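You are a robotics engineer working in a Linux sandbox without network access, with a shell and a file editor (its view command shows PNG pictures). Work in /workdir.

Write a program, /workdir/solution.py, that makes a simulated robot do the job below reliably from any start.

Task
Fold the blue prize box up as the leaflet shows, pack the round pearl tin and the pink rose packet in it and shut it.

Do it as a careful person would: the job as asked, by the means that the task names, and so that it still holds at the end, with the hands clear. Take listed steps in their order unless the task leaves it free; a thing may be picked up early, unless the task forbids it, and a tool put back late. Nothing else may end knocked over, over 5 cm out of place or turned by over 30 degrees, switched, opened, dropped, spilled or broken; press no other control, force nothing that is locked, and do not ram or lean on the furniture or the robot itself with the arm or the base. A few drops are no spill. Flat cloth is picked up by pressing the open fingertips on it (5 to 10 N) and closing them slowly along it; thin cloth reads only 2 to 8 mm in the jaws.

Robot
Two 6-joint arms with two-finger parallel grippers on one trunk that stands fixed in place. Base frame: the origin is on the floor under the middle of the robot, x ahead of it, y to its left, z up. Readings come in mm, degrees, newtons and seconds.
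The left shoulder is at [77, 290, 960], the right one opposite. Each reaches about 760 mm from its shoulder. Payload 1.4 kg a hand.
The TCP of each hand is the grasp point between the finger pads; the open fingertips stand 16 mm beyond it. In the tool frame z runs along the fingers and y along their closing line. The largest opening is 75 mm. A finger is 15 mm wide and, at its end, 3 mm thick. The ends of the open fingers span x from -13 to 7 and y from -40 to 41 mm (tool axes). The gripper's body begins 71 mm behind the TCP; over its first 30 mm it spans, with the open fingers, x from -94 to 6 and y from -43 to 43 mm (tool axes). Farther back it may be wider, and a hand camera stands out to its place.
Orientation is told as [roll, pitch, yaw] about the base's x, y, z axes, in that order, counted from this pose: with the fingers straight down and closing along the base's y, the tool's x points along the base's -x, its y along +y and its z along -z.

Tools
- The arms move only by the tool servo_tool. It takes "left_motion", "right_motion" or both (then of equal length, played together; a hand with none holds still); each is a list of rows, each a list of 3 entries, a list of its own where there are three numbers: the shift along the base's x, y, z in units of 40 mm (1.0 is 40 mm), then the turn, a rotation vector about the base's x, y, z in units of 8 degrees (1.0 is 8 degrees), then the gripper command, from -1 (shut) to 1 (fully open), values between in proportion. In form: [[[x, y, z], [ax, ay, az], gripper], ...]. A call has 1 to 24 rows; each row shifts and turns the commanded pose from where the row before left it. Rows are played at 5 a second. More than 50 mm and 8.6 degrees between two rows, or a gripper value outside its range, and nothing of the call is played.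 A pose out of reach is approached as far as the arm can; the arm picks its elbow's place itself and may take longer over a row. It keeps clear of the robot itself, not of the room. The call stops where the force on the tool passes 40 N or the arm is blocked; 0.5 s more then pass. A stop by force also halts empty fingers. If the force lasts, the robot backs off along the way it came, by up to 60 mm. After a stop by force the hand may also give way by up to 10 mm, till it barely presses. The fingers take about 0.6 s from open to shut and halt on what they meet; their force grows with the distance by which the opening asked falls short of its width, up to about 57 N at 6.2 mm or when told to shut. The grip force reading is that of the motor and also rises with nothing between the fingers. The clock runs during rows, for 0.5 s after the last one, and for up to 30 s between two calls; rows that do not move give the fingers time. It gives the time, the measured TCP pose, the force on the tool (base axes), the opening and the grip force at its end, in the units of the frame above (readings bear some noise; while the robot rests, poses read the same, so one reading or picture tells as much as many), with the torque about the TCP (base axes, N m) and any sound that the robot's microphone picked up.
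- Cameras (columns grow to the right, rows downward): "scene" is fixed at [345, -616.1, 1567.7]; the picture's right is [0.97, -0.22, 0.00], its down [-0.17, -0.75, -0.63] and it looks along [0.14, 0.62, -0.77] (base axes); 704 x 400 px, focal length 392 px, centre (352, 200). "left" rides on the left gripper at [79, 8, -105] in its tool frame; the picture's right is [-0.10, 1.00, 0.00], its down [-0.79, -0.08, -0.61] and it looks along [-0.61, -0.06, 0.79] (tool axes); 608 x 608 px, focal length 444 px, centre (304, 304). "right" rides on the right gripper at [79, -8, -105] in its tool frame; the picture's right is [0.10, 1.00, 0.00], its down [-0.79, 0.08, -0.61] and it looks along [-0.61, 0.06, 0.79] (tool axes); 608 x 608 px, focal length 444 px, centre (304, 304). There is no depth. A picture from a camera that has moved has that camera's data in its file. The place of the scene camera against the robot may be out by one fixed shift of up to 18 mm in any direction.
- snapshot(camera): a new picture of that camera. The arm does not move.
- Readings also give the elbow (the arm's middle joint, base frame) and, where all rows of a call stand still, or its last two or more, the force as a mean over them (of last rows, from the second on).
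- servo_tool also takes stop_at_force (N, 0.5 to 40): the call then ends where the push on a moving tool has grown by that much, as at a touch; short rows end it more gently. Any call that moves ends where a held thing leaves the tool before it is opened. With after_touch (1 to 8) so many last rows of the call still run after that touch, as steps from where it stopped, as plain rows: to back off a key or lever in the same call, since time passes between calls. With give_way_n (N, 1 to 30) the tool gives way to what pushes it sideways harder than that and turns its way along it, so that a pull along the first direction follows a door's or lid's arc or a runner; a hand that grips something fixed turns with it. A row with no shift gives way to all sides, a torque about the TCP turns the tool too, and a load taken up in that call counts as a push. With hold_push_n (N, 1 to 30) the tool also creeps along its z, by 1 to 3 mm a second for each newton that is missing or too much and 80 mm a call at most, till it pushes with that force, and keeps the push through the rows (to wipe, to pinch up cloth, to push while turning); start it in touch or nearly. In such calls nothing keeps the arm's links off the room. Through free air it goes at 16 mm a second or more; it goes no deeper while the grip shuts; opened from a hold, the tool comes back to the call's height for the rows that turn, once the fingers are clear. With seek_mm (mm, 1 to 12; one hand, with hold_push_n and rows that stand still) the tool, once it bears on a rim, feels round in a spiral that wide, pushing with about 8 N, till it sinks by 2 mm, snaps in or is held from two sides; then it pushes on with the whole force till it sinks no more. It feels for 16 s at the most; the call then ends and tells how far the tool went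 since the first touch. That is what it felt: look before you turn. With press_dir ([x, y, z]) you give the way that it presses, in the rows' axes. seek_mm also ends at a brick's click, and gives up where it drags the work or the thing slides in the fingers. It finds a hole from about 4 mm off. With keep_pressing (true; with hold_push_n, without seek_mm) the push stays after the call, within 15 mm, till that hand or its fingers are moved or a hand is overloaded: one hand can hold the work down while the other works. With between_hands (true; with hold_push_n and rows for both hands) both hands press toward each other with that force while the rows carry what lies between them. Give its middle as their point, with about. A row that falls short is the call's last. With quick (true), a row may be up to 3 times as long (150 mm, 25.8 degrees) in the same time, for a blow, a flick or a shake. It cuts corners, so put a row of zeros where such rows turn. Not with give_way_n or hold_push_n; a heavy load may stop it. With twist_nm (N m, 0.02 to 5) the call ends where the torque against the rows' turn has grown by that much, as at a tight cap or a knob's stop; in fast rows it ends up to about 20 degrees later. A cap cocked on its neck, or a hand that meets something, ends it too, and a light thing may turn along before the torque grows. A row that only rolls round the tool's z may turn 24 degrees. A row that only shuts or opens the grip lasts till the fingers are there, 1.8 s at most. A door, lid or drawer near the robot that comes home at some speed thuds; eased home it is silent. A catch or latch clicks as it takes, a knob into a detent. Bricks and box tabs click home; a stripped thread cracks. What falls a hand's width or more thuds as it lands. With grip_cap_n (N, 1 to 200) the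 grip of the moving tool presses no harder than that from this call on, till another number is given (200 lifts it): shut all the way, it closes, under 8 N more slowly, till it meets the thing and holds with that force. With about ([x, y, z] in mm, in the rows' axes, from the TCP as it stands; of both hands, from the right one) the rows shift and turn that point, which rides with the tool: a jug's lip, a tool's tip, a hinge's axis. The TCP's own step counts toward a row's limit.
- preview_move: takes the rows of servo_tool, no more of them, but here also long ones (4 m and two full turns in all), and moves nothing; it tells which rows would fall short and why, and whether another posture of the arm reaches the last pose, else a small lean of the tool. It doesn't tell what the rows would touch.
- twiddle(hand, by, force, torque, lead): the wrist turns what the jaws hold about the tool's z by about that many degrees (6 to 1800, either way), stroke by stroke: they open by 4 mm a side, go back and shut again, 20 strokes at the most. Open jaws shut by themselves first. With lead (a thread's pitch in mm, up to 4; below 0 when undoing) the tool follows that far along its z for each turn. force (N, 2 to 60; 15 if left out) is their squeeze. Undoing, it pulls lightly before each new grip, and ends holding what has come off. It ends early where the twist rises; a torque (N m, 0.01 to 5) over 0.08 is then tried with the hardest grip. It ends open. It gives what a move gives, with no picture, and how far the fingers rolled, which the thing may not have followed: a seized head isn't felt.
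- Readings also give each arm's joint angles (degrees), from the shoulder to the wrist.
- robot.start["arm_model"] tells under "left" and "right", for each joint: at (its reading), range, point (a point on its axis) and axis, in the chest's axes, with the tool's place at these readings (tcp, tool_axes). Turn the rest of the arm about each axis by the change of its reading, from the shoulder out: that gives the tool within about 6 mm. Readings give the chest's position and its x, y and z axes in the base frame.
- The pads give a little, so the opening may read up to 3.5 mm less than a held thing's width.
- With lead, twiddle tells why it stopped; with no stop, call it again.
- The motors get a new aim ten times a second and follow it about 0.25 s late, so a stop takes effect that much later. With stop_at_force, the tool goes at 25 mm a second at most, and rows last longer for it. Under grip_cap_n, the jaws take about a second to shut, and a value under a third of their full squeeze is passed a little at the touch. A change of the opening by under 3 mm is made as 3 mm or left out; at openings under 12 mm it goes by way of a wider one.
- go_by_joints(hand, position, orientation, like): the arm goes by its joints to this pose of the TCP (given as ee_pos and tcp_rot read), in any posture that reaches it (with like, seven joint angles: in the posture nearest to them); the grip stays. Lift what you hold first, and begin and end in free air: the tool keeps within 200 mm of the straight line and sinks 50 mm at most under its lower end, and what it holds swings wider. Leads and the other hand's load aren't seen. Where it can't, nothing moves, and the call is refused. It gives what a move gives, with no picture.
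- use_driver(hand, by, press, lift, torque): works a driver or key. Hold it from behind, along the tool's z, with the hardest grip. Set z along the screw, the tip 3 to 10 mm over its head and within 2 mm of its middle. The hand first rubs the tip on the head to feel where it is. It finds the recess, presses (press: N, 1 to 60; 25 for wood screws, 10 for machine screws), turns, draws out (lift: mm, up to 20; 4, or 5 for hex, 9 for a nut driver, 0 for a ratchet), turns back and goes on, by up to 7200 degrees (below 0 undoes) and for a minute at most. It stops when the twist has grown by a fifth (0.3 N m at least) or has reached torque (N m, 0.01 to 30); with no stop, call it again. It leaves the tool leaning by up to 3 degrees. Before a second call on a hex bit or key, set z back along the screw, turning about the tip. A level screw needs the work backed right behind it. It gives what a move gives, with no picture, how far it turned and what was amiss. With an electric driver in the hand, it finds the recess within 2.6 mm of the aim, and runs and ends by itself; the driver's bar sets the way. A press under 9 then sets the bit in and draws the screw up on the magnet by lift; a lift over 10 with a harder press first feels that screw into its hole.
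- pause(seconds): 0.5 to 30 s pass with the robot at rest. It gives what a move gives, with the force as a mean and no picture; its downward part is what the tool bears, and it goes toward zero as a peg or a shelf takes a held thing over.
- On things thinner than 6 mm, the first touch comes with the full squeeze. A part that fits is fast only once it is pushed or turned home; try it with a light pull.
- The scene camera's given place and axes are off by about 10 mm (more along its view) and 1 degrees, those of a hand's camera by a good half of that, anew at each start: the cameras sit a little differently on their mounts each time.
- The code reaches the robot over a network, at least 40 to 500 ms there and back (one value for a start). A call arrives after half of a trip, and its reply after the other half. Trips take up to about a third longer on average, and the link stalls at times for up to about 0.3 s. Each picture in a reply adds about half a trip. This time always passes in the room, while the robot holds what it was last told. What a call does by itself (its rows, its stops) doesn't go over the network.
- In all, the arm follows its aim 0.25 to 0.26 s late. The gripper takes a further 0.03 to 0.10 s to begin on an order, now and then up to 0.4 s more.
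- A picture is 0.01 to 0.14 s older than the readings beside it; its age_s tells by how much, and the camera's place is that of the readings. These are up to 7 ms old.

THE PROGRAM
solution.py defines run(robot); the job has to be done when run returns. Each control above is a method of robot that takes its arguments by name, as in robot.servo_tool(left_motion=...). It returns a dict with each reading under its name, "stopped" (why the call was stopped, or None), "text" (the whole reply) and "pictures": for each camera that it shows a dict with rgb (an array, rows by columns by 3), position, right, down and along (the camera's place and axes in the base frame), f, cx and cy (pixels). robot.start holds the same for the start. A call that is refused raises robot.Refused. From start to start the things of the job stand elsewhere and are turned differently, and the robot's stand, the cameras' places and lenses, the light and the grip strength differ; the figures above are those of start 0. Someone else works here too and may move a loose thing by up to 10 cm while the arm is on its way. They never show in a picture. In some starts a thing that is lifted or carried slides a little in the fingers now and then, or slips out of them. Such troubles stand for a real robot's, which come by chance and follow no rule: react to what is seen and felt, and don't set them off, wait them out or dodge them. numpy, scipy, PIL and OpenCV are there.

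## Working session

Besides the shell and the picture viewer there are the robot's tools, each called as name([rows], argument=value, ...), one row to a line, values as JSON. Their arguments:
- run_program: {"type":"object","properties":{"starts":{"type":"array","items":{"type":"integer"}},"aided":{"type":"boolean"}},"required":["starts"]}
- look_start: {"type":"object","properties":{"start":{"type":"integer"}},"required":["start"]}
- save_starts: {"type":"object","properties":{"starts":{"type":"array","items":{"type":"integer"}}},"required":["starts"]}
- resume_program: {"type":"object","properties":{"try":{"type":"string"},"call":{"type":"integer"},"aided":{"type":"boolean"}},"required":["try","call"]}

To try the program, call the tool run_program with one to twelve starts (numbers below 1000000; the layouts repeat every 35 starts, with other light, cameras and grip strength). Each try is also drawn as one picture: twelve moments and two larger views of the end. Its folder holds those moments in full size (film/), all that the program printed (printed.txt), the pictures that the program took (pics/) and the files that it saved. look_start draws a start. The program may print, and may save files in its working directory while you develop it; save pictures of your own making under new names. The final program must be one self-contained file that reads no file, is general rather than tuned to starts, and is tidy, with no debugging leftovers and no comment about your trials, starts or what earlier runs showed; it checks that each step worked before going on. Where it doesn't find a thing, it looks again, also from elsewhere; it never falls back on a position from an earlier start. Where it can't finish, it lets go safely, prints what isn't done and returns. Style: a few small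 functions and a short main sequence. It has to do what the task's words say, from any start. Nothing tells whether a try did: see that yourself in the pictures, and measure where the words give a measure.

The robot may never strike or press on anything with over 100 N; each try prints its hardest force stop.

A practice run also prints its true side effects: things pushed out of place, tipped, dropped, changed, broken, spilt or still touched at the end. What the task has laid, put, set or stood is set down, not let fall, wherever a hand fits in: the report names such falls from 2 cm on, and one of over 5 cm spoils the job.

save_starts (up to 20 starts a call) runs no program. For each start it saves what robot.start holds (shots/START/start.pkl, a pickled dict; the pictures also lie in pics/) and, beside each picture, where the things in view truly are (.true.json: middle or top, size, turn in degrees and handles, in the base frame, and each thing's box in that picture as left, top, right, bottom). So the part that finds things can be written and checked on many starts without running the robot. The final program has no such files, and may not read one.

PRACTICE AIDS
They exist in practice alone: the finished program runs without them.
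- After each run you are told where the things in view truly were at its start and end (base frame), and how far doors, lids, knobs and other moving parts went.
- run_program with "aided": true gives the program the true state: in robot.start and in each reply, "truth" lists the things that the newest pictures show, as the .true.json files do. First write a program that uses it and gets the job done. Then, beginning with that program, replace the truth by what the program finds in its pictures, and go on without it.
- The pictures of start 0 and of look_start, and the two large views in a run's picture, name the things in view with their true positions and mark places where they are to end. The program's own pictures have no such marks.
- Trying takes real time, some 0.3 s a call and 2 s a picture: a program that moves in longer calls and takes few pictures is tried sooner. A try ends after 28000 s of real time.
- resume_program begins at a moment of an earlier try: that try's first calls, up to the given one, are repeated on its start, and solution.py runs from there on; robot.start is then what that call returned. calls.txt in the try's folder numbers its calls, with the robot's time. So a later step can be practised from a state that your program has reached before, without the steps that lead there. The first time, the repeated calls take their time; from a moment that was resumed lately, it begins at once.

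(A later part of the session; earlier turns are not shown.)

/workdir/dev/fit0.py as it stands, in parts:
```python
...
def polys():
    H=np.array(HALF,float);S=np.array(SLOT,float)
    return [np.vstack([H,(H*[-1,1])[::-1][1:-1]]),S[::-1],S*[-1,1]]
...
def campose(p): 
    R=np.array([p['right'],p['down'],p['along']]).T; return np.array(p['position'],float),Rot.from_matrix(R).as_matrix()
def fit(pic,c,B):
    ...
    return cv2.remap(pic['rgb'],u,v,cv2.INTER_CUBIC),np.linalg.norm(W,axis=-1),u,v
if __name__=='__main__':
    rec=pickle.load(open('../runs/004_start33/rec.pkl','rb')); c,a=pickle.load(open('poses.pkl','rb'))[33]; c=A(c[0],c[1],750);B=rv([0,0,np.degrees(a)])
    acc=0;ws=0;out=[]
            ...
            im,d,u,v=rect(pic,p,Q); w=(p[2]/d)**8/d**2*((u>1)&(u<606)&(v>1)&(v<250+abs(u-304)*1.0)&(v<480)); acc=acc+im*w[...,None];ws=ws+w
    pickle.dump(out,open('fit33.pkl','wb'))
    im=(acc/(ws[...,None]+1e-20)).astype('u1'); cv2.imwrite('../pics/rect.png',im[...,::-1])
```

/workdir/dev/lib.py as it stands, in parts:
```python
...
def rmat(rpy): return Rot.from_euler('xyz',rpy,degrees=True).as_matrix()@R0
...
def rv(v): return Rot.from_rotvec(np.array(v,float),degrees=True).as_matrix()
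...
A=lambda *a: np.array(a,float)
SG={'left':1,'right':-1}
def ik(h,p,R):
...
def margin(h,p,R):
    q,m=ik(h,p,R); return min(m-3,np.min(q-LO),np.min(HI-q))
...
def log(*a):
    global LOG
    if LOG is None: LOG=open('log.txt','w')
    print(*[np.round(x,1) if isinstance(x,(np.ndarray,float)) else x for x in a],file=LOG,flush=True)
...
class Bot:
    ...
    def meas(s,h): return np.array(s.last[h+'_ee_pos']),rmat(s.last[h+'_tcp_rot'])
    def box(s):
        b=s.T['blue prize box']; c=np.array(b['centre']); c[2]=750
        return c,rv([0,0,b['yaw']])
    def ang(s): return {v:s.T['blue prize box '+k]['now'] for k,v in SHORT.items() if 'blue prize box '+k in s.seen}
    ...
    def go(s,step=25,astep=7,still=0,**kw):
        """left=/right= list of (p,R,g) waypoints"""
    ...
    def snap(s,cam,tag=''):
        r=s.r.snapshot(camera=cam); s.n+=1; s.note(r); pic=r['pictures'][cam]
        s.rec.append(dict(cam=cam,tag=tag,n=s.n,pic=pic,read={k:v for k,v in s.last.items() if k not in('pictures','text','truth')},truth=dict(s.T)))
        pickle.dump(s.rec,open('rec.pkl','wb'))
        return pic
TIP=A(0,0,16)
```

```bash
cd /workdir; cat $(ls -d runs/* | tail -1)/log.txt | sed 's/unseen.*//' | cut -c1-220
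```

```text
off left [  3.  -14.3   3.7] 1.0 616
off right [18.2 -3.9 -5.4] 1.1 554
   5 0 left tip(box) [-151.5  -53.1   -0.3] m-c [-0.5  1.1  3.5] F [ 0.4 -0.1  0.5] open 0.0
   5 0 right tip(box) [28.1 57.3  7.7] m-c [-0.4 -0.   2.2] F [0.2 0.  1. ] open 0.0
   6 -6 left tip(box) [-152.   -53.2   -2.8] m-c [-0.9  0.9  7. ] F [ 0.6 -1.4  1.8] open 0.0
   6 -6 right tip(box) [28.4 57.2  7.2] m-c [-0.1 -0.1  7.7] F [0.5 2.  6.4] open 0.0
   7 -12 left tip(box) [-152.   -53.2   -2.8] m-c [-0.9  0.9  7. ] F [1.1 0.1 1.6] open 0.0
   7 -12 right tip(box) [28.5 57.1  6.6] m-c [-0.1 -0.1 13.1] F [ 0.5  2.5 10.1] open 0.0
   8 -146 left tip(box) [-150.5  -51.8   -2.8] m-c [-8.   2.2  4.9] F [-7.7  3.3  1.4] open 0.0
   9 -141 left tip(box) [-149.3  -51.8   -2.8] m-c [-11.6   2.1   4.9] F [-10.9   4.3  -2.1] open 0.0
   10 -137 left tip(box) [-147.7  -52.2   -3.4] m-c [-13.9   1.6   4.3] F [-4.3 -0.3  0.2] open 0.0
   11 -133 left tip(box) [-146.1  -53.    -3.5] m-c [-16.1   0.8   4.1] F [-4.2  1.7  0.5] open 0.0
   13 10 left tip(box) [-145.7  -53.    -1.1] m-c [-13.1  -2.2  -4.7] F [-2.3 -0.7 -1.7] open 0.0
# 13  box [315.0, -14.0, 752.0] 177.0 0 {'LS': 2.0} 
   14 20 left tip(box) [-133.8  -53.7    6.3] m-c [-3.6 -2.6 -4.3] F [-3.4  1.  -1.3] open 0.0
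# 14  box [315.0, -14.0, 751.0] 177.0 0 {'LS': 1.2} 
   15 35 left tip(box) [-128.6  -53.8   13.1] m-c [-2.4 -3.6 -3.8] F [-4.7  0.9 -3.5] open 0.0
# 15  box [315.0, -13.0, 751.0] 177.0 0 {'LS': 1.2} 
   16 50 left tip(box) [-122.   -53.8   19.1] m-c [-2.3 -3.4 -4.7] F [-2.4  0.9 -0.5] open 0.0
# 16  box [315.0, -13.0, 751.0] 177.0 0 {'LS': 1.2} 
   17 70 left tip(box) [-109.4  -54.2   27. ] m-c [-0.6 -3.7 -3.1] F [-4.7  1.7 -0.2] open 0.0
# 17  box [315.0, -13.0, 751.0] 177.0 0 {'LS': 1.2} 
   18 90 left tip(box) [-96.5 -54.2  28.6] m-c [ 0.  -3.5 -3.6] F [-2.9  0.4 -0.4] open 0.0
# 18  box [315.0, -13.0, 751.0] 177.0 0 {'LS': 1.2} 
# 19  box [315.0, -13.0, 751.0] 177.0 0 {'LS': 1.2} 
# 20 released box [315.0, -13.0, 751.0] 177.0 0 {'LS': 1.2} 
# 21 later box [315.0, -13.0, 751.0] 177.0 0 {'LS': 1.2} 
# 23 over box [315.0, -13.0, 751.0] 177.0 0 {'LS': 1.2} 
   23  left tip(box) [-79.1 -52.6  18.4] m-c [-0.1 -1.7 -2.8] F [-5.6  1.8 -0.8] open 0.0
# 24 released box [315.0, -13.0, 751.0] 177.0 0 {'LS': 1.2} 
# 25 over box [315.0, -13.0, 751.0] 177.0 0 {'LS': 1.2} 
   25  left tip(box) [-67.  -53.3  18.4] m-c [-0.1 -2.2 -2.8] F [-4.   1.5 -0.6] open 0.0
# 26 released box [315.0, -13.0, 751.0] 177.0 0 {'LS': 1.2} 
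# 27  box [315.0, -13.0, 751.0] 177.0 0 {'LS': 1.2} 
   27  right tip(box) [28.1 57.1  6.8] m-c [ 0.5 -1.4 13.2] F [1.  3.3 8.7] open 0.0
```

```bash
cd /workdir; cat > dev/ov.py <<'EOF'
import sys,glob
from fit0 import *
D=sorted(glob.glob('/workdir/runs/*'))[-1]
rec=pickle.load(open(D+'/rec.pkl','rb')); ims=[]
for r in rec:
    if r['cam']=='scene': continue
    b=r['truth']['blue prize box']; c=A(*b['centre'][:2],750);B=rv([0,0,b['yaw']]); pic=r['pic']
    im=pic['rgb'].copy()
    try:
        p,Q,m,n=fit(pic,c,B)
        for P in polys():
            W=(np.c_[P,P[:,0]*0+3]-p)@Q
            for a,e in zip(W,np.roll(W,1,0)):
                if min(a[2],e[2])>10: cv2.line(im,*[tuple(np.int32(w[:2]/w[2]*pic['f']+304)) for w in(a,e)],(255,0,0),1)
    except Exception as e: print(e)
    ims.append(im[::-1,::-1])
cv2.imwrite('/workdir/pics/a.png',np.hstack(ims[:3])[...,::-1])
EOF
cd dev; python3 ov.py
```

```text
(no output)
```

View /workdir/pics/a.png

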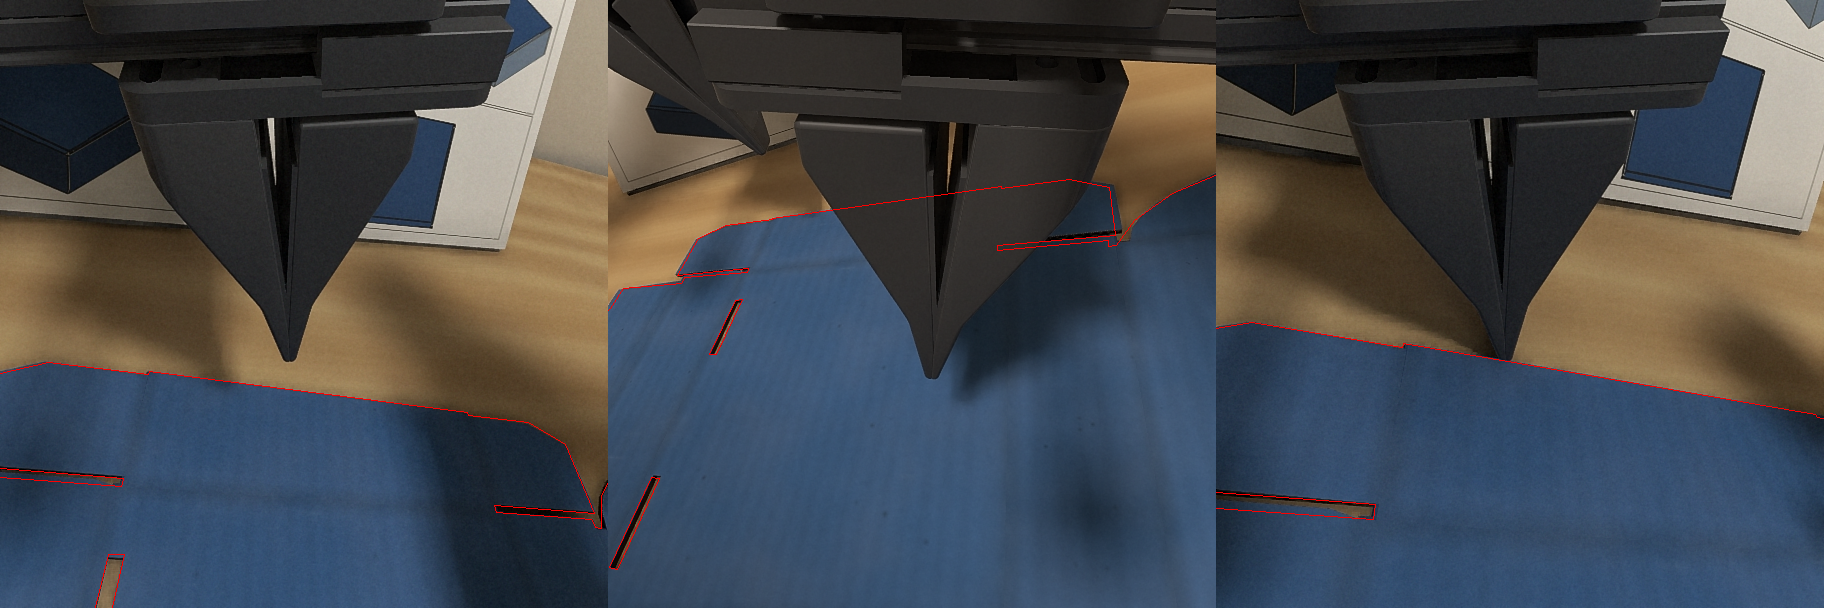

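```bash
cd /workdir/dev; python3 - <<'EOF'
from lib import *
rec=pickle.load(open('../runs/004_start33/rec.pkl','rb'))
ims=[rec[i]['pic']['rgb'][::-1,::-1] for i in (3,4,24)]
a=np.hstack(ims)
z=[cv2.resize(im[300:452,228:380],None,fx=4,fy=4,interpolation=cv2.INTER_CUBIC) for im in ims]
cv2.imwrite('../pics/a.png',np.vstack([a,np.hstack(z)])[...,::-1])
EOF
```

```text
(no output)
```

View /workdir/pics/a.png

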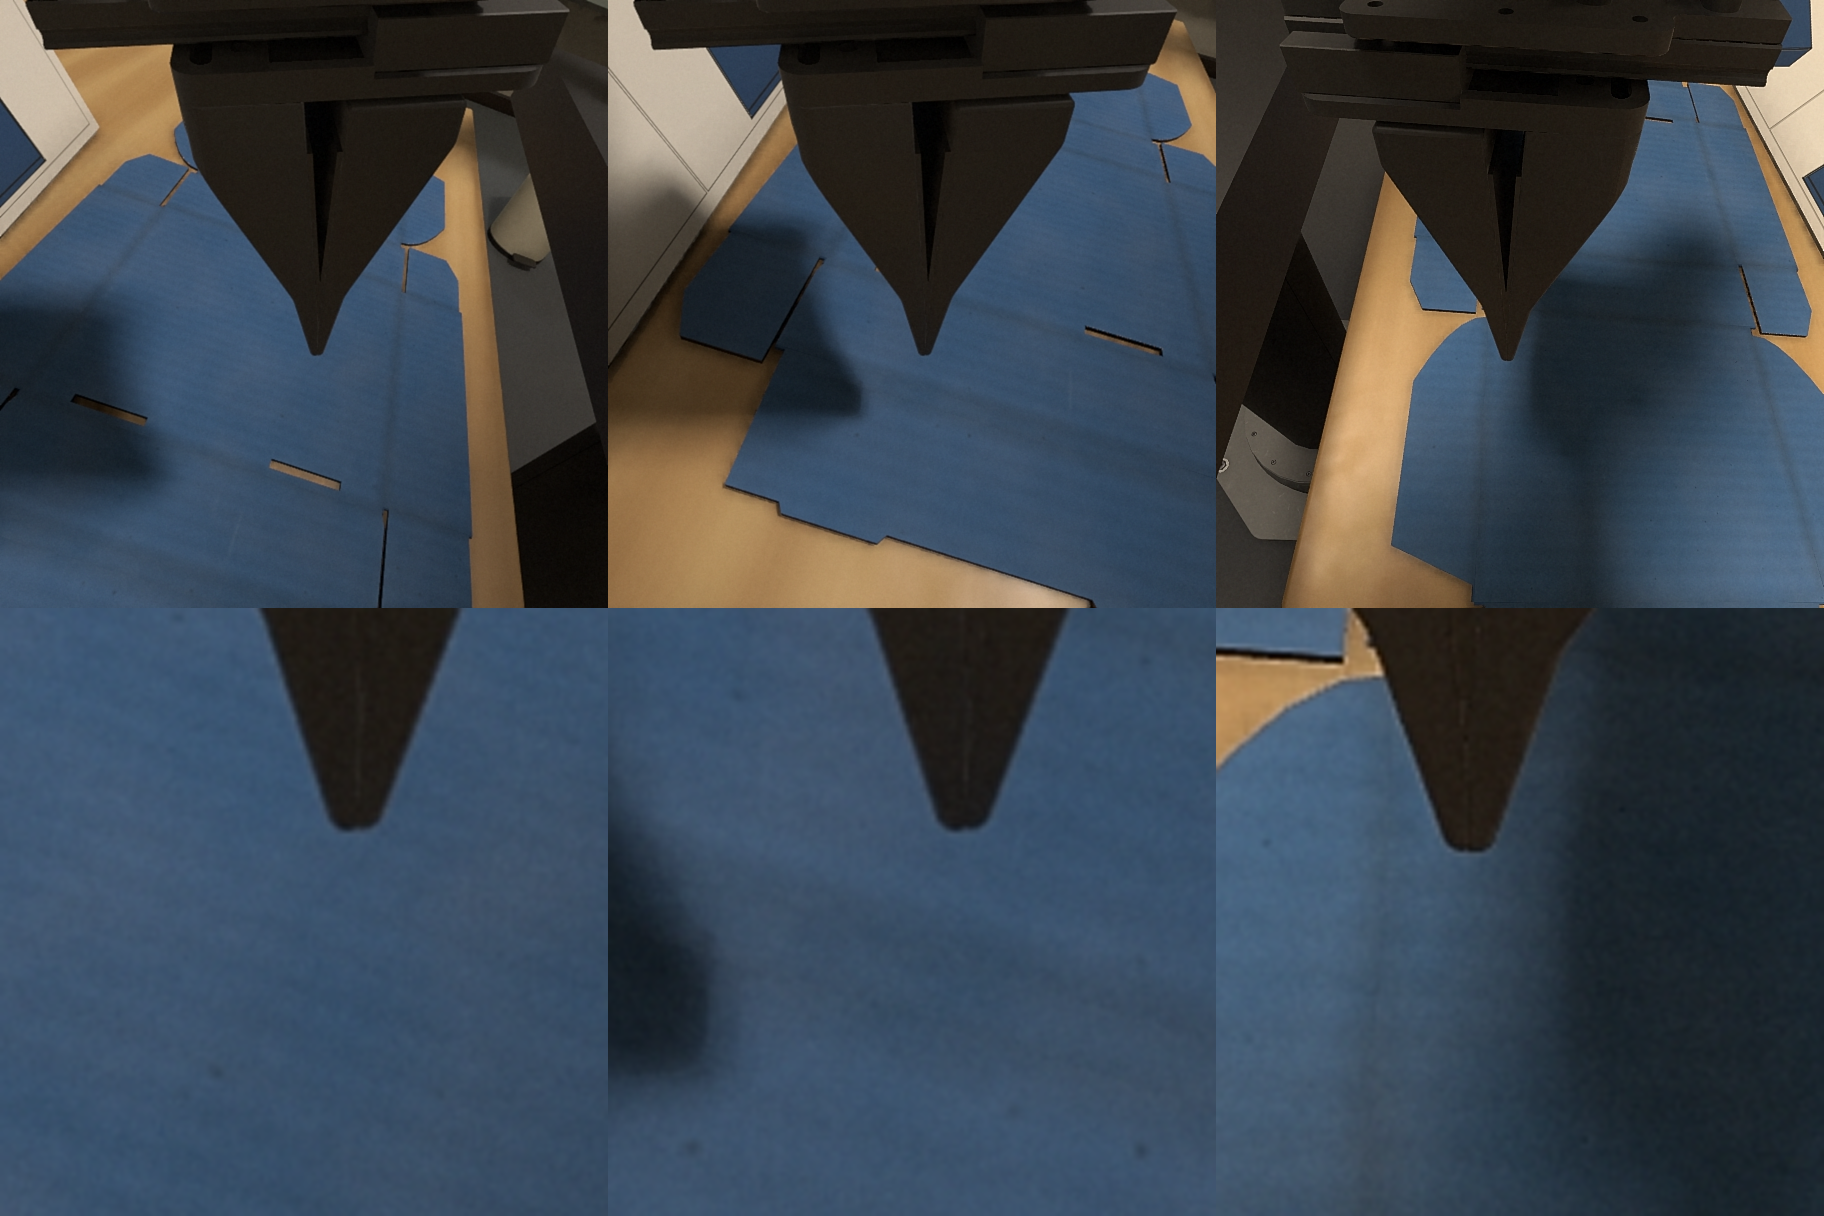

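```bash
cd /workdir/dev; cat > fit1.py <<'EOF'
from lib import *
from scipy.optimize import least_squares
from scipy import ndimage as ndi
from scipy.spatial import cKDTree
from fit0 import campose
PAR=dict(iw=-182,tab=-185,t0=34,t1=36,t2=67,t3=69,iwx=86,wtx=87,fwy=-129.5,fwx=91.5,eh=78,ex0=94.5,fe=-137.5,fex=128,ex1=138,fec=-117,sx=139.5,bec=114,bex=128,be=133,bwy=129.7,lx=88,w0=135,w1x=103,w1y=143,w2x=117,w2y=160,wx=127,w3=180,w4=261,w5=276,ly=282.7,f0=81,f1=72,fy=323,s0=33,s1=70,s2=-77,s3=-72)
def polys(P):
    g=type('P',(),P)
    H=np.array([(g.t0,g.iw),(g.t1,g.tab),(g.t2,g.tab),(g.t3,g.iw),(g.iwx,g.iw),(g.wtx,g.fwy),(g.fwx,g.fwy),(g.fwx,-g.eh),(g.ex0,-g.eh),(g.ex0,g.fe),(g.fex,g.fe),(g.ex1,g.fec),(g.ex1,-g.eh),(g.sx,-g.eh),(g.sx,g.eh),(g.ex1,g.eh),(g.ex1,g.bec),(g.bex,g.be),(g.ex0,g.be),(g.ex0,g.eh),(g.fwx,g.eh),(g.fwx,g.bwy),(g.lx,g.bwy),(g.lx,g.w0),(g.w1x,g.w1y),(g.w2x,g.w2y),(g.wx,g.w3),(g.wx,g.w4),(g.lx,g.w5),(g.lx,g.ly),(g.f0,g.ly),(g.f1,g.fy)],float)
    S=np.array([(g.s0,g.s2),(g.s1,g.s2),(g.s1,g.s3),(g.s0,g.s3)],float)
    return [np.vstack([H,(H*[-1,1])[::-1]]),S[::-1],S*[-1,1]]
def segs(P):
    Ps=polys(P); return np.vstack(Ps),np.vstack([np.roll(p,-1,0) for p in Ps])
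def at(img,uv): return cv2.remap(img,(uv[:,:1]-.5).astype('f4'),(uv[:,1:]-.5).astype('f4'),cv2.INTER_LINEAR,borderMode=cv2.BORDER_REPLICATE)[:,0]
def edgepts(rgb):
    f=cv2.GaussianBlur(rgb.astype('f4'),(0,0),0.9); w=f[...,0]-.6*f[...,2]
    hue=(f[...,2]-f[...,0])/(f[...,2]+f[...,0]+12)
    gx=cv2.Sobel(w,-1,1,0)/8;gy=cv2.Sobel(w,-1,0,1)/8; mag=np.hypot(gx,gy)
    v,u=np.nonzero(cv2.Canny((gx*16).astype('i2'),(gy*16).astype('i2'),32,48,L2gradient=True)[3:-3,3:-3]); v+=3;u+=3
    n=np.c_[gx[v,u],gy[v,u]]/mag[v,u,None]; uv=np.c_[u,v]+.5
    a,b,c=at(mag,uv-n),mag[v,u],at(mag,uv+n); uv=uv+n*np.clip(.5*(a-c)/np.minimum(a-2*b+c,-1e-3),-1,1)[:,None]
    ok=(at(hue,uv+2.5*n)<-.2)&(np.max([at(hue,uv-k*n) for k in(3,6,9)],0)>.1)
    return uv[ok],n[ok]
def proj(X,p,Q,f,k1=0):
    W=(X-p)@Q; z=np.maximum(W[:,2:],5); x=W[:,:2]/z
    return x*f*(1+k1*np.minimum((x**2).sum(1,keepdims=True),2))
def match(E,N,p,Q,f,P,lam):
    a,b=segs(P); L=np.linalg.norm(b-a,axis=1); idx=np.repeat(np.arange(len(a)),np.ceil(L).astype(int))
    t=np.concatenate([(np.arange(k)+.5)/k for k in np.ceil(L).astype(int)])
    X=a[idx]+(b-a)[idx]*t[:,None]; T=((b-a)/L[:,None])[idx]; O=T[:,::-1]*[1,-1]
    z=np.where(((p[:2]-X)*O).sum(1)>0,0,3.); X3=np.c_[X,z]
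    u=proj(X3,p,Q,f); d=proj(X3+np.c_[T,0*z],p,Q,f)-u; d/=np.linalg.norm(d,axis=1,keepdims=True)+1e-9; n=d[:,::-1]*[-1,1]
    dist,j=cKDTree(np.c_[u,n*lam]).query(np.c_[E,N*lam])
    return idx[j],t[j],z[j],n[j],dist
def resid(E,m,p,Q,f,ab,k1=0,th=1):
    i,t,z,n=m[:4]; a,b=ab; X=np.c_[a[i]+(b-a)[i]*t[:,None],z*th]
    return ((proj(X,p,Q,f,k1)-E)*n).sum(1)
def fit(pic,c,B,P=PAR):
    E,N=edgepts(pic['rgb']); E=E[::2]-[pic['cx'],pic['cy']];N=N[::2]; f=pic['f']
    p0,Q0=campose(pic); p0=B.T@(p0-c);Q0=B.T@Q0; x=np.zeros(6); ab=segs(P)
    for sc in(30,20,12,8,5,3,2,1,1):
        m=match(E,N,p0+x[:3],rv(x[3:])@Q0,f,P,10+3*sc); w=1/(1+(m[4]/(sc*2+3))**2)
        fun=lambda x:resid(E,m,p0+x[:3],rv(x[3:])@Q0,f,ab)
        for it in range(2):
            r=fun(x); J=np.array([(fun(x+1e-3*e)-r)/1e-3 for e in np.eye(6)]).T; ww=w/(1+(r/sc)**2)/(sc*sc*20); S=1/A(8,8,8,2,2,2)**2
            H=J.T@(J*ww[:,None]); x=x-np.linalg.solve(H+np.diag(S),J.T@(ww*r)+S*x)
    r=fun(x); ok=(m[4]<6)&(abs(r)<3)
    return dict(p=p0+x[:3],Q=rv(x[3:])@Q0,med=np.median(abs(r)),n=len(r),E=E[ok],m=[k[ok] for k in m],H=H,ok=ok.mean())
if __name__=='__main__':
    rec=pickle.load(open('../runs/004_start33/rec.pkl','rb'))[1:]; c,a=pickle.load(open('poses.pkl','rb'))[33]; c=A(c[0],c[1],750);B=rv([0,0,np.degrees(a)])
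    P=dict(PAR); keys=list(P); P0=np.array(list(PAR.values()),float); g=np.r_[P0,443.7,0,1,0,0]
    for outer in range(2):
        F=[fit(r['pic'],c,B,P) for r in rec]; print([(round(f['med'],2),round(f['ok'],2)) for f in F][:0],np.round([f['med'] for f in F],2))
        use=[f for f in F if f['ok']>.6]
        for it in range(5):
            Hs=np.diag(np.r_[np.ones(len(keys))/1.5**2,1/5**2,1/.1**2,1/.3**2,1/25,1/25]); bs=Hs@(g-np.r_[P0,443.7,0,1,0,0]); keep=[];rs=[]
            abs_=[segs(dict(zip(keys,g+1e-4*e))) for e in np.r_[np.zeros((1,len(g))),np.eye(len(g))]]
            for f in use:
                def fun(x,g,ab): return resid(f['E']-g[-2:],f['m'],f['p']+x[:3],rv(x[3:])@f['Q'],g[-5],ab,g[-4],g[-3])
                r=fun(np.zeros(6),g,abs_[0]); w=1/(1+(r/.5)**2)/2; rs.append(r)
                Jx=np.array([(fun(1e-4*e,g,abs_[0])-r)/1e-4 for e in np.eye(6)]).T; Jg=np.array([(fun(np.zeros(6),g+1e-4*e,ab)-r)/1e-4 for e,ab in zip(np.eye(len(g)),abs_[1:])]).T
                Ai=np.linalg.inv(Jx.T@(Jx*w[:,None])+1e-3*np.eye(6)); Bm=Jx.T@(Jg*w[:,None]); bx=Jx.T@(w*r)
                Hs+=Jg.T@(Jg*w[:,None])-Bm.T@Ai@Bm; bs+=Jg.T@(w*r)-Bm.T@Ai@bx; keep.append((Ai,Bm,bx))
            dg=-np.linalg.solve(Hs,bs); g=g+dg
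            for f,(Ai,Bm,bx) in zip(use,keep):
                x=-Ai@(bx+Bm@dg); f['p']=f['p']+x[:3]; f['Q']=rv(x[3:])@f['Q']
        print(np.median(abs(np.concatenate(rs))),g[-5:].round(3)); P=dict(zip(keys,g))
    print({k:round(float(v),1) for k,v in P.items()})
    pickle.dump((F,P),open('fit33.pkl','wb'))
EOF
time python3 fit1.py
```

```text
[] [0.17 0.3  0.25 0.38 0.21 0.21 0.15 0.22 0.19 0.37 0.13 0.13 0.27 0.14 0.17 0.12 0.28 0.2  0.24 0.14 0.22 0.19 0.27 0.34 0.29 0.24 0.29 0.28 0.44 0.14 0.39 0.53 0.25 0.15 0.14 0.24 0.13 0.38 0.19
 0.21 0.51 0.48 0.17 0.29]
0.0852028223976763 [443.506  -0.      0.751   0.052   0.045]
[] [0.08 0.11 0.12 0.2  0.09 0.11 0.12 0.11 0.12 0.14 0.11 0.12 0.21 0.07 0.14 0.11 0.11 0.13 0.13 0.1  0.15 0.1  0.26 0.19 0.16 0.13 0.13 0.19 0.22 0.09 0.16 0.18 0.11 0.19 0.12 0.09 0.1  0.24 0.16
 0.11 0.18 0.17 0.14 0.13]
0.08582040016596902 [443.419  -0.      0.742   0.017   0.017]
{'iw': -182.4, 'tab': -185.4, 't0': 32.7, 't1': 35.2, 't2': 65.6, 't3': 68.3, 'iwx': 85.8, 'wtx': 89.0, 'fwy': -130.5, 'fwx': 91.5, 'eh': 79.0, 'ex0': 94.8, 'fe': -138.1, 'fex': 127.5, 'ex1': 137.5, 'fec': -118.1, 'sx': 139.4, 'bec': 113.8, 'bex': 127.5, 'be': 133.7, 'bwy': 130.6, 'lx': 87.8, 'w0': 135.1, 'w1x': 102.8, 'w1y': 142.4, 'w2x': 115.9, 'w2y': 158.7, 'wx': 126.9, 'w3': 179.9, 'w4': 260.6, 'w5': 276.1, 'ly': 283.2, 'f0': 82.2, 'f1': 70.4, 'fy': 322.7, 's0': 32.0, 's1': 68.7, 's2': -77.3, 's3': -72.6}
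real	0m4.243s
user	0m6.031s
sys	0m0.116s
```

```bash
cd /workdir/dev; python3 - <<'EOF'
import re,pickle
F,P=pickle.load(open('fit33.pkl','rb'))
s=open('fit1.py').read()
s=re.sub(r'PAR=dict\(.*\)\n','PAR='+str({k:round(float(v),1) for k,v in P.items()})+'\n',s,1).replace('0,3.); X3','0,2.4); X3')
open('fit1.py','w').write(s)
EOF
cat > err.py <<'EOF'
from fit1 import *
import sys
def chain(h,q):
    """returns list of (axis,point), tcp, R"""
    s=SG[h]; base=A(60,300*s,960); R=rv([0,0,-s*q[0]]); ax=[(A(0,0,-s),base)]
    p=base+R@A(20,0,0); ax.append((R[:,1],p)); R=R@rv([0,q[1],0])
    p=p+R@A(0,0,264); ax.append((R[:,1],p)); R=R@rv([0,q[2],0])
    p=p+R@A(-60,0,245); ax.append((R[:,1],p)); R=R@rv([0,q[3],0])
    p=p+R@A(0,0,74); ax.append((-s*R[:,0],p)); R=R@rv([-s*(q[4]-90),0,0])
    ax.append((-s*R[:,2],p)); R=R@rv([0,0,-s*q[5]])
    return ax,p+R@A(44,0,166.5),R
def grav(h,q):
    ax,p,R=chain(h,q); P=[a[1] for a in ax]
    ms=[(1,1.4,(P[1]+P[2])/2),(2,1.0,(P[2]+P[3])/2),(3,.45,P[4]*.7+P[3]*.3),(4,.4,P[4]+R[:,2]*30),(5,.7,P[4]+R@A(8,0,85))]
    return np.array([sum(m*9.81e-3*np.cross(c-ax[j][1],[0,0,-1])@ax[j][0] for k,m,c in ms if k>=j) for j in range(6)])
if __name__=='__main__':
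  rec=pickle.load(open('../runs/004_start33/rec.pkl','rb'))[1:]; c,a=pickle.load(open('poses.pkl','rb'))[33]; c=A(c[0],c[1],750);B=rv([0,0,np.degrees(a)])
  for h in SG:
    D=[]
    for r in rec:
        if r['cam']!=h: continue
        f=fit(r['pic'],c,B)
        if f['ok']<.6: continue
        tp=np.array(r['read'][h+'_ee_pos']); tR=rmat(r['read'][h+'_tcp_rot']); q=np.delete(r['read'][h+'_joint angles'],2)
        ax,p,R=chain(h,q); p0,Q0=campose(r['pic'])
        e=np.r_[c+B@f['p']-p0,lg(B@f['Q']@Q0.T)]
        J=np.array([np.r_[np.cross(a,p0-o)*np.pi/180,a] for a,o in ax]).T
        M=np.kron(np.eye(2),tR); BB=np.kron(np.eye(2),B)
        Jb=np.array([[1,0,0,0,0,0],[0,1,0,0,0,0],np.r_[np.cross([0,0,1],p0-c)*np.pi/180,0,0,1]]).T
        C=BB@np.linalg.inv(f['H']*20+1e-3*np.eye(6))@BB.T
        D.append((e,J,M,Jb,C,grav(h,q),q,tp+tR@TIP-p0))
    print((p-tp).round(1),lg(R@tR.T).round(1),(tR.T@(p0-tp)).round(1),(tR.T@Q0).round(4))
    X=[np.c_[J,J[:,1:]*g[1:],J[:,1:]*np.tanh(g[1:]/.1),M,Jb] for e,J,M,Jb,C,g,q,l in D]
    pri=np.r_[[1.]*6,[.3]*5,[.4]*5,[3]*3,[.6]*3,.5,.5,.1]
    sj=.15
    Ws=[np.linalg.inv(d[4]+sj**2*d[1]@d[1].T+np.diag([.3]*3+[.03]*3)**2) for d in D]
    x=np.linalg.solve(sum(x.T@w@x for x,w in zip(X,Ws))+np.diag(pri**-2),sum(x.T@w@d[0] for x,w,d in zip(X,Ws,D)))
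    print('off',x[:6].round(2),'comp',x[6:11].round(2),'bl',x[11:16].round(2),'cam',x[16:22].round(2),x[22:].round(2))
    for d,xx,w in zip(D,X,Ws):
        r=d[0]-xx@x; print('tip',(r[:3]+np.cross(np.radians(r[3:]),d[7])).round(1),'dq',(sj**2*d[1].T@w@r).round(2),'g',d[5][1:].round(1))
EOF
python3 err.py
```

```text
[ 0.1  0.2 -0.2] [-0.  0. -0.] [  78.8    7.  -105.8] [[-0.0965 -0.7873 -0.609 ]
 [ 0.9953 -0.0758 -0.0598]
 [ 0.0009 -0.6119  0.7909]]
off [-0.58  0.09 -0.57  0.24 -0.37 -0.47] comp [ 0.01  0.23 -0.03  0.15  0.01] bl [ 0.01 -0.09  0.15  0.08  0.22] cam [-3.26  2.3   5.37 -0.26 -0.33  0.03] [ 1.86 -0.01 -0.36]
tip [ 0.4 -0.2  1.3] dq [-0.   -0.09 -0.08 -0.03 -0.08 -0.04] g [ 2.8  5.4  1.2  0.1 -0. ]
tip [ 0.2 -0.6  1.2] dq [ 0.04 -0.05 -0.12  0.12 -0.12 -0.07] g [ 7.7  4.4  0.2  0.3 -0. ]
tip [-0.  -1.3  0.3] dq [ 0.12 -0.   -0.09 -0.05 -0.02  0.14] g [ 9.2  4.6 -0.3  0.1 -0. ]
tip [ 0.5 -1.5  0.7] dq [ 0.08 -0.01 -0.17  0.07 -0.16  0.04] g [10.   4.3 -0.2  0.  -0. ]
tip [ 0.5  0.3 -0.3] dq [-0.05  0.03  0.   -0.02  0.05  0.01] g [11.7  5.3  0.2 -0.1 -0. ]
tip [-0.4 -0.9 -0.4] dq [ 0.13  0.07 -0.03 -0.04  0.05  0.12] g [ 7.8  4.6 -0.3 -0.1  0. ]
tip [ 0.8  1.  -0.9] dq [-0.09  0.    0.1  -0.07  0.12 -0.11] g [ 9.9  5.4  0.4  0.1 -0. ]
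tip [-0.8 -0.2  0.6] dq [ 0.06 -0.05  0.    0.05  0.06  0.02] g [12.1  5.3  0.3  0.3 -0. ]
tip [ 0.1  0.2 -0.5] dq [ 0.    0.08 -0.01 -0.    0.08  0.03] g [ 9.3  4.1 -0.3  0.2 -0. ]
tip [-0.5 -0.5  0.7] dq [ 0.07 -0.11  0.02  0.05 -0.09 -0.  ] g [ 5.3  3.6  0.2  0.3 -0. ]
tip [-1.4 -0.5 -0.2] dq [-0.12  0.01  0.04 -0.04 -0.09  0.28] g [ 8.   4.1 -0.5 -0.3 -0. ]
tip [ 0.5  1.6 -1.3] dq [-0.13  0.11  0.08 -0.    0.06 -0.17] g [ 5.3  4.3  0.7 -0.1 -0. ]
tip [ 0.4 -2.3  1.7] dq [ 0.15 -0.18 -0.11 -0.05 -0.11  0.15] g [11.7  4.7 -0.3 -0.2  0. ]
tip [-0.5 -0.2  0.6] dq [ 0.02 -0.09 -0.01  0.1  -0.06  0.11] g [ 7.8  4.8 -0.1 -0.2  0. ]
tip [ 1.1  1.2 -0.4] dq [-0.15  0.01  0.03  0.03  0.09 -0.1 ] g [11.1  5.1  0.3  0.3 -0. ]
tip [ 0.1 -1.   0.7] dq [ 0.11 -0.06 -0.09  0.02  0.07  0.15] g [10.2  4.7 -0.2  0.4 -0. ]
tip [-0.4 -0.2  0.3] dq [ 0.1  -0.07  0.   -0.01  0.05 -0.09] g [ 6.6  4.9  0.4  0.3 -0. ]
tip [ 0.2 -0.3  0.6] dq [-0.02 -0.07 -0.02  0.   -0.13 -0.06] g [ 7.3  4.6  0.2  0.2 -0. ]
tip [ 0.   0.5 -0.9] dq [-0.03  0.02  0.12 -0.08 -0.07 -0.1 ] g [ 3.9  5.   0.4 -0.4  0. ]
tip [0.1 1.4 0.6] dq [ 0.   -0.01  0.11  0.06  0.14 -0.05] g [6.6 5.1 0.4 0.  0. ]
tip [ 0.6  0.9 -1.7] dq [-0.09  0.19  0.09 -0.13  0.04 -0.06] g [ 9.1  4.9  0.2 -0.4  0. ]
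tip [ 1.1  2.5 -1.9] dq [-0.22  0.26  0.11  0.02  0.11 -0.19] g [ 8.1  4.1  0.3 -0.3  0. ]
[-0.3  0.4  0.1] [ 0. -0. -0.] [  79.4   -8.4 -103.9] [[ 0.0982 -0.7865 -0.6097]
 [ 0.9952  0.077   0.061 ]
 [-0.001  -0.6127  0.7903]]
off [-0.92  0.38 -0.85  1.75 -0.6  -0.88] comp [ 0.01  0.12 -0.02 -0.08 -0.02] bl [ 0.06 -0.14  0.24  0.12 -0.4 ] cam [-2.29 -1.44 -0.52  0.96 -0.17 -0.08] [2.51 1.67 0.2 ]
tip [ 1.  -2.6 -2.1] dq [-0.27  0.33  0.1   0.07  0.15  0.14] g [11.2  4.2 -0.4 -0.4  0. ]
tip [-0.4 -0.3 -1.2] dq [-0.02  0.14  0.11 -0.07 -0.12 -0.1 ] g [ 4.8  4.6  0.  -0.2  0. ]
tip [ 0.5 -0.7  0.1] dq [-0.16 -0.05  0.02 -0.02  0.03  0.02] g [ 6.6  3.9 -0.2  0.2 -0. ]
tip [0.5 0.7 0.2] dq [ 0.04 -0.02 -0.06 -0.05 -0.14 -0.07] g [ 5.5  3.8 -0.3  0.2 -0. ]
tip [-0.6  0.6 -0.7] dq [ 0.05  0.    0.02 -0.07 -0.01  0.28] g [ 7.7  4.3 -0.4 -0.2  0. ]
tip [ 0.9 -0.9  0.1] dq [-0.15  0.02 -0.03  0.01 -0.   -0.24] g [ 7.   4.6  0.4  0.1 -0. ]
tip [-1.3  1.1 -0.2] dq [ 0.21 -0.03  0.09 -0.01 -0.03 -0.08] g [ 6.7  5.1  0.8 -0.1  0. ]
tip [0.5 2.6 1.1] dq [ 0.25 -0.07 -0.12  0.02 -0.23  0.03] g [ 6.2  4.2  0.2  0.  -0. ]
tip [0.4 1.1 1.2] dq [ 0.05 -0.24 -0.1   0.09  0.08  0.04] g [ 9.1  4.4  0.2  0.2 -0. ]
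tip [-0.3  3.3  2. ] dq [ 0.35 -0.22 -0.08  0.02 -0.09  0.05] g [ 9.1  4.8  0.4  0.2 -0. ]
tip [-0.1  0.6  0.3] dq [ 0.05 -0.01 -0.02  0.01 -0.04  0.  ] g [ 9.   5.2  0.3 -0.1  0. ]
tip [ 1.  -1.3 -0.1] dq [-0.11 -0.   -0.01  0.05  0.21 -0.1 ] g [ 9.4  4.8  0.2  0.1 -0. ]
tip [-0.4  2.4  2.1] dq [ 0.13 -0.15 -0.06  0.01 -0.08  0.22] g [ 9.5  3.7 -0.7 -0.2 -0. ]
tip [ 0.  -0.1  0.1] dq [ 0.04 -0.09  0.01 -0.05  0.18 -0.01] g [ 7.   5.   0.3  0.3 -0. ]
tip [ 1.2 -2.5 -2. ] dq [-0.22  0.19  0.15 -0.    0.14 -0.09] g [10.5  4.7 -0.  -0.   0. ]
tip [0.7 2.3 0.7] dq [ 0.07 -0.18 -0.15 -0.03 -0.06  0.22] g [10.9  4.5 -0.4  0.1 -0. ]
tip [ 0.6 -1.7 -2. ] dq [-0.12  0.16  0.1   0.    0.04 -0.11] g [11.7  5.4  0.5 -0.2  0. ]
tip [ 0.8 -1.8 -1.7] dq [-0.2   0.23  0.12  0.04  0.1   0.03] g [ 9.6  4.7 -0.2 -0.   0. ]
tip [0.9 0.7 1.9] dq [ 0.03 -0.13 -0.14  0.11 -0.04  0.  ] g [12.3  4.9 -0.1  0.2 -0. ]
tip [ 0.6 -2.6 -2.5] dq [-0.22  0.25  0.2  -0.06  0.   -0.28] g [ 7.1  4.6  0.5 -0.1  0. ]
tip [-0.4  2.3  1.8] dq [ 0.21 -0.19 -0.09 -0.02 -0.08  0.14] g [11.4  5.1  0.   0.1 -0. ]
tip [ 0.7 -0.1 -0. ] dq [-0.05  0.05 -0.07 -0.   -0.02 -0.1 ] g [11.5  5.3  0.4 -0.   0. ]<stdin>:4: DeprecationWarning: 'count' is passed as positional argument
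```

```bash
cd /workdir; cat >> dev/lib.py <<'EOF'
class Lab(Bot):
    def __init__(s,robot):
        super().__init__(robot); s.off={h:np.zeros(3) for h in SG}; s.frame()
    def frame(s): s.c,s.B=s.box()
    def W(s,h,t,R,g=-1):
        p=s.c+s.B@A(*t)-R@TIP-s.off[h]
        if margin(h,p,R)<0: log('MARGIN',h,t,*ik(h,p,R))
        return (p,R,g)
    def look(s,h):
        import fit1
        pic=s.snap(h); s.frame(); f=fit1.fit(pic,s.c,s.B); p0,Q0=fit1.campose(pic); tp,tR=s.meas(h)
        s.off[h]=s.c+s.B@(f['p']+f['Q']@Q0.T@(tp+tR@TIP-p0))-tp-tR@TIP; log('off',h,s.off[h],f['med'],f['ok'])
    def show(s,h,tag=''):
        c,B=s.box(); p,R=s.meas(h); b=s.T['blue prize box']
        log(s.n,tag,h[0],B.T@(p+R@TIP+s.off[h]-c),'m-c',B.T@(p-s.cmd[h][0]),'F',(B.T@np.array(s.last[h+'_wrist_force'])).round(),b['centre'],b['yaw'],b['tilt'],{k:round(v) for k,v in s.ang().items() if abs(v)>0.5})
EOF
cat > solution.py <<'EOF'
import sys; sys.path.insert(0,'/workdir/dev')
from lib import *
def run(robot):
    b=Lab(robot); W=b.W
    RR=rmat([25,0,0]); RL=rv([0,-40,0])@rmat([0,0,-90])
    b.go(left=W('left',(130,-20,70),RL),right=W('right',(-20,40,60),RR),still=4)
    b.look('left');b.look('right')
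    b.go(left=W('left',(160,-10,10),RL),right=W('right',(-20,30,12),RR),still=2)
    for z in(0,-6,-25):
        b.go(left=W('left',(160,-10,max(z,-3)),RL),right=W('right',(-20,30,z),RR),still=2); b.show('left',z); b.show('right',z)
    for x in(145,135,128):
        b.go(left=W('left',(x,-10,-3),RL),still=1); b.show('left',x)
    b.snap('left')
    for x,z in((127,3),(126,7),(125,11),(123,15),(120,20),(110,28),(100,32),(90,32)):
        b.go(left=W('left',(x,-10,z),RL),step=4); b.show('left',z)
    b.snap('left')
    b.go(left=W('left',(145,-10,30),RL),step=6); b.show('left','released')
    b.go(left=W('left',(145,-10,30),RL),still=22); b.show('left','later')
    b.snap('left')
    for x in(80,68):
        b.go(left=[W('left',(120,-10,28),RL),W('left',(x,-10,28),RL)],step=6); b.show('left','over')
        b.go(left=W('left',(135,-10,28),RL),step=6); b.show('left','released')
    b.snap('scene')
EOF
```

```text
(no output)
```

run_program(starts=[10], aided=true)

```text
start 10: the program ran to its end; ended at 41 s after 28 calls; force stops 0; side effects: prize box is still touched; picture: runs/007_start10/film.png
truly, at the start (base frame, mm): blue prize box middle [405.0, -90.0, 751.0], turned -179.0 degrees; round pearl tin middle [398.0, 238.0, 760.0], turned -131.0 degrees; blue prize box inside top [405.0, -92.0, 753.0], turned -179.0 degrees; pink rose packet middle [374.0, -522.0, 760.0], turned -18.0 degrees; blue prize box right front ear middle [288.0, 16.0, 751.0], turned to -0.0 degrees (shut 90.0, open 0.0); blue prize box wall top middle [403.0, 43.0, 751.0], turned to -0.0 degrees (shut 90.0, open 0.0); blue prize box inner wall middle [403.0, 70.0, 751.0], turned to 0.0 degrees (shut 90.0, open 0.0); blue prize box front wall middle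 [403.0, 16.0, 751.0], turned to -0.0 degrees (shut 90.0, open 0.0); blue prize box right side middle [289.0, -91.0, 751.0], turned to 0.0 degrees (shut 90.0, open 0.0); blue prize box right back ear middle [290.0, -197.0, 751.0], turned to 0.0 degrees (shut 90.0, open 0.0); blue prize box left front ear middle [519.0, 19.0, 751.0], turned to -0.0 degrees (shut 90.0, open 0.0); blue prize box right lid wing middle [302.0, -301.0, 751.0], turned to 0.0 degrees (shut 90.0, open 0.0); blue prize box lid flap middle [408.0, -392.0, 751.0], turned to 0.0 degrees (shut 90.0, open 0.0); blue prize box back wall middle [406.0, -196.0, 751.0], turned to -0.0 degrees (shut 90.0, open 0.0); blue prize box left side middle [520.0, -89.0, 751.0], turned to 0.0 degrees (shut 90.0, open 0.0); blue prize box lid middle [407.0, -296.0, 751.0], turned to 0.0 degrees (shut 90.0, open 0.0)
truly, at the end (base frame, mm): blue prize box middle [405.0, -90.0, 751.0], turned -179.0 degrees; round pearl tin middle [398.0, 238.0, 760.0], turned -131.0 degrees; blue prize box inside top [405.0, -91.0, 753.0], turned -179.0 degrees; pink rose packet middle [374.0, -522.0, 760.0], turned -18.0 degrees; blue prize box right side middle [289.0, -91.0, 752.0], turned to 0.0 degrees (shut 90.0, open 0.0); blue prize box back wall middle [406.0, -195.0, 751.0], turned to 0.0 degrees (shut 90.0, open 0.0); blue prize box left side middle [521.0, -88.0, 752.0], turned to 0.0 degrees (shut 90.0, open 0.0); blue prize box right front ear middle [288.0, 17.0, 752.0], turned to -0.0 degrees (shut 90.0, open 0.0); blue prize box left back ear middle [522.0, -193.0, 752.0], turned to 0.0 degrees (shut 90.0, open 0.0); blue prize box right back ear middle [291.0, -196.0, 752.0], turned to 0.0 degrees (shut 90.0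, open 0.0); blue prize box front wall middle [404.0, 16.0, 751.0], turned to -0.0 degrees (shut 90.0, open 0.0); blue prize box lid middle [407.0, -296.0, 751.0], turned to -0.0 degrees (shut 90.0, open 0.0); blue prize box left front ear middle [519.0, 19.0, 752.0], turned to -0.0 degrees (shut 90.0, open 0.0); blue prize box wall top middle [403.0, 44.0, 752.0], turned to -0.0 degrees (shut 90.0, open 0.0); blue prize box left lid wing middle [513.0, -298.0, 751.0], turned to 0.0 degrees (shut 90.0, open 0.0); blue prize box inner wall middle [403.0, 71.0, 752.0], turned to -0.0 degrees (shut 90.0, open 0.0)
truly, parts that move: blue prize box right front ear turns from 90 (shut) to 0 (open) degrees: -0 at the start, -0 to -0 on the way, -0 at the end; blue prize box wall top turns from 90 (shut) to 0 (open) degrees: -0 at the start, -0 to -0 on the way, -0 at the end; blue prize box inner wall turns from 90 (shut) to 0 (open) degrees: 0 at the start, 0 to 0 on the way, -0 at the end; blue prize box front wall turns from 90 (shut) to 0 (open) degrees: -0 at the start, -0 to -0 on the way, -0 at the end; blue prize box right side turns from 90 (shut) to 0 (open) degrees: 0 at the start, 0 to 0 on the way, 0 at the end; blue prize box right back ear turns from 90 (shut) to 0 (open) degrees: 0 at the start, 0 to 0 on the way, 0 at the end; blue prize box left front ear turns from 90 (shut) to 0 (open) degrees: -0 at the start, -0 to -0 on the way, -0 at the end; blue prize box right lid wing turns from 90 (shut) to 0 (open) degrees: 0 at the start, 0 to 0 on the way, 0 at the end
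```

```bash
cd /workdir; cat $(ls -d runs/* | tail -1)/log.txt | sed 's/unseen.*//' | cut -c1-220
```

```text
off left [ 1.   5.8 -1.8] 0.1 0.8
off right [-5.  -2.9  3.9] 0.1 1.0
   ! 4 None ["left hand out of reach, approached as far as the arm can: row 2 (row 2: the arm would meet the robot's body; short by 23.0 mm and 0.0 degrees)"]
   ! 5 None ["left hand out of reach, approached as far as the arm can: row 1 (row 1: the arm would meet the robot's body; short by 17.0 mm and 0.0 degrees)"]
5 0 l [140.9 -22.9  51.5] m-c [0. 0. 0.] F [-0. -1.  1.] [405.0, -90.0, 751.0] -179.0 0 {}
5 0 r [-20.   32.7  20.4] m-c [0. 0. 0.] F [-1.  0.  2.] [405.0, -90.0, 751.0] -179.0 0 {}
   ! 6 None ["left hand out of reach, approached as far as the arm can: row 1 (row 1: the arm would meet the robot's body; short by 20.0 mm and 0.0 degrees)"]
6 -6 l [140.9 -22.9  51.5] m-c [0. 0. 0.] F [-1. -2.  0.] [405.0, -90.0, 751.0] -179.0 0 {}
6 -6 r [-17.5  32.   10.7] m-c [0. 0. 0.] F [0. 1. 1.] [405.0, -90.0, 751.0] -179.0 0 {}
   ! 7 None ["left hand out of reach, approached as far as the arm can: row 1 (row 1: the arm would meet the robot's body; short by 20.0 mm and 0.0 degrees)"]
7 -25 l [140.9 -22.9  51.5] m-c [0. 0. 0.] F [-1. -1.  0.] [405.0, -90.0, 751.0] -179.0 0 {}
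7 -25 r [-18.6  31.6   8.7] m-c [0. 0. 0.] F [-1.  0.  7.] [405.0, -90.0, 751.0] -179.0 0 {}
   ! 8 None ["left hand out of reach, approached as far as the arm can: row 1 (row 1: the arm would meet the robot's body; short by 13.0 mm and 0.0 degrees)"]
8 145 l [141.5 -22.6  44.5] m-c [0. 0. 0.] F [ 0. -1.  1.] [405.0, -90.0, 751.0] -179.0 0 {}
   ! 9 None ["left hand out of reach, approached as far as the arm can: row 1 (row 1: the arm would meet the robot's body; short by 11.0 mm and 0.0 degrees)"]
9 135 l [138.9 -19.2  31.3] m-c [0. 0. 0.] F [-0.  4. -1.] [405.0, -90.0, 751.0] -179.0 0 {}
   ! 10 None ["left hand out of reach, approached as far as the arm can: row 1 (row 1: the arm would meet the robot's body; short by 19.0 mm and 0.0 degrees)"]
10 128 l [139.8 -17.7  31.1] m-c [0. 0. 0.] F [ 0.  0. -1.] [405.0, -90.0, 751.0] -179.0 0 {}
   ! 12 None ["left hand out of reach, approached as far as the arm can: row 1 (row 1: the arm would meet the robot's body; short by 4.0 mm and 0.0 degrees)"]
12 3 l [139.8 -17.6  31.1] m-c [0. 0. 0.] F [ 1. -1.  1.] [405.0, -90.0, 751.0] -179.0 0 {}
   ! 13 None ["left hand out of reach, approached as far as the arm can: row 1 (row 1: the arm would meet the robot's body; short by 4.0 mm and 0.0 degrees)"]
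13 7 l [139.8 -17.6  31.1] m-c [0. 0. 0.] F [-0. -1.  1.] [405.0, -90.0, 751.0] -179.0 0 {}
   ! 14 None ["left hand out of reach, approached as far as the arm can: row 4 (row 4: the arm would meet the robot's body; short by 4.0 mm and 0.0 degrees)"]
14 11 l [135.7 -15.3  24.7] m-c [0. 0. 0.] F [ 1. -2.  2.] [405.0, -90.0, 751.0] -179.0 0 {}
15 15 l [122.6  -9.3  16.1] m-c [-0.3  0.7  1. ] F [ 1. -3.  1.] [405.0, -90.0, 751.0] -179.0 0 {}
16 20 l [119.  -10.1  17.5] m-c [-0.9 -0.1 -2.6] F [ 0. -1. -0.] [405.0, -90.0, 751.0] -179.0 0 {}
17 28 l [109.3 -11.2  22.6] m-c [-0.6 -1.1 -5.5] F [-0. -0. -2.] [405.0, -90.0, 751.0] -179.0 0 {}
18 32 l [100.  -12.3  27. ] m-c [ 0.1 -2.1 -5.1] F [ 0. -1. -1.] [405.0, -90.0, 751.0] -179.0 0 {}
19 32 l [ 90.6 -12.   29.3] m-c [ 0.7 -1.9 -2.8] F [ 2. -1.  1.] [405.0, -90.0, 751.0] -179.0 0 {}
   ! 21 None ["left hand out of reach, approached as far as the arm can: row 10 (row 10: the arm would meet the robot's body; short by 5.0 mm and 0.0 degrees)"]
21 released l [138.   -9.2  25.5] m-c [0. 0. 0.] F [-0.  3. -1.] [405.0, -90.0, 751.0] -179.0 0 {}
   ! 22 None ["left hand out of reach, approached as far as the arm can: row 1 (row 1: the arm would meet the robot's body; short by 9.0 mm and 0.0 degrees)"]
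22 later l [137.9  -9.2  25.5] m-c [0. 0. 0.] F [-0.  2. -1.] [405.0, -90.0, 751.0] -179.0 0 {}
24 over l [ 81.  -11.3  33.7] m-c [ 1.1 -1.4  5.6] F [ 0. -4.  1.] [405.0, -90.0, 751.0] -179.0 0 {}
25 released l [134.9 -11.   28.7] m-c [-0.1 -1.   0.7] F [-1.  3. -2.] [405.0, -90.0, 751.0] -179.0 0 {}
26 over l [ 68.5 -11.7  35.8] m-c [ 0.7 -1.8  7.6] F [ 0. -1.  1.] [405.0, -90.0, 751.0] -179.0 0 {}
27 released l [134.7  -8.7  29.1] m-c [-0.3  1.3  1. ] F [-1.  2. -1.] [405.0, -90.0, 751.0] -179.0 0 {}
```

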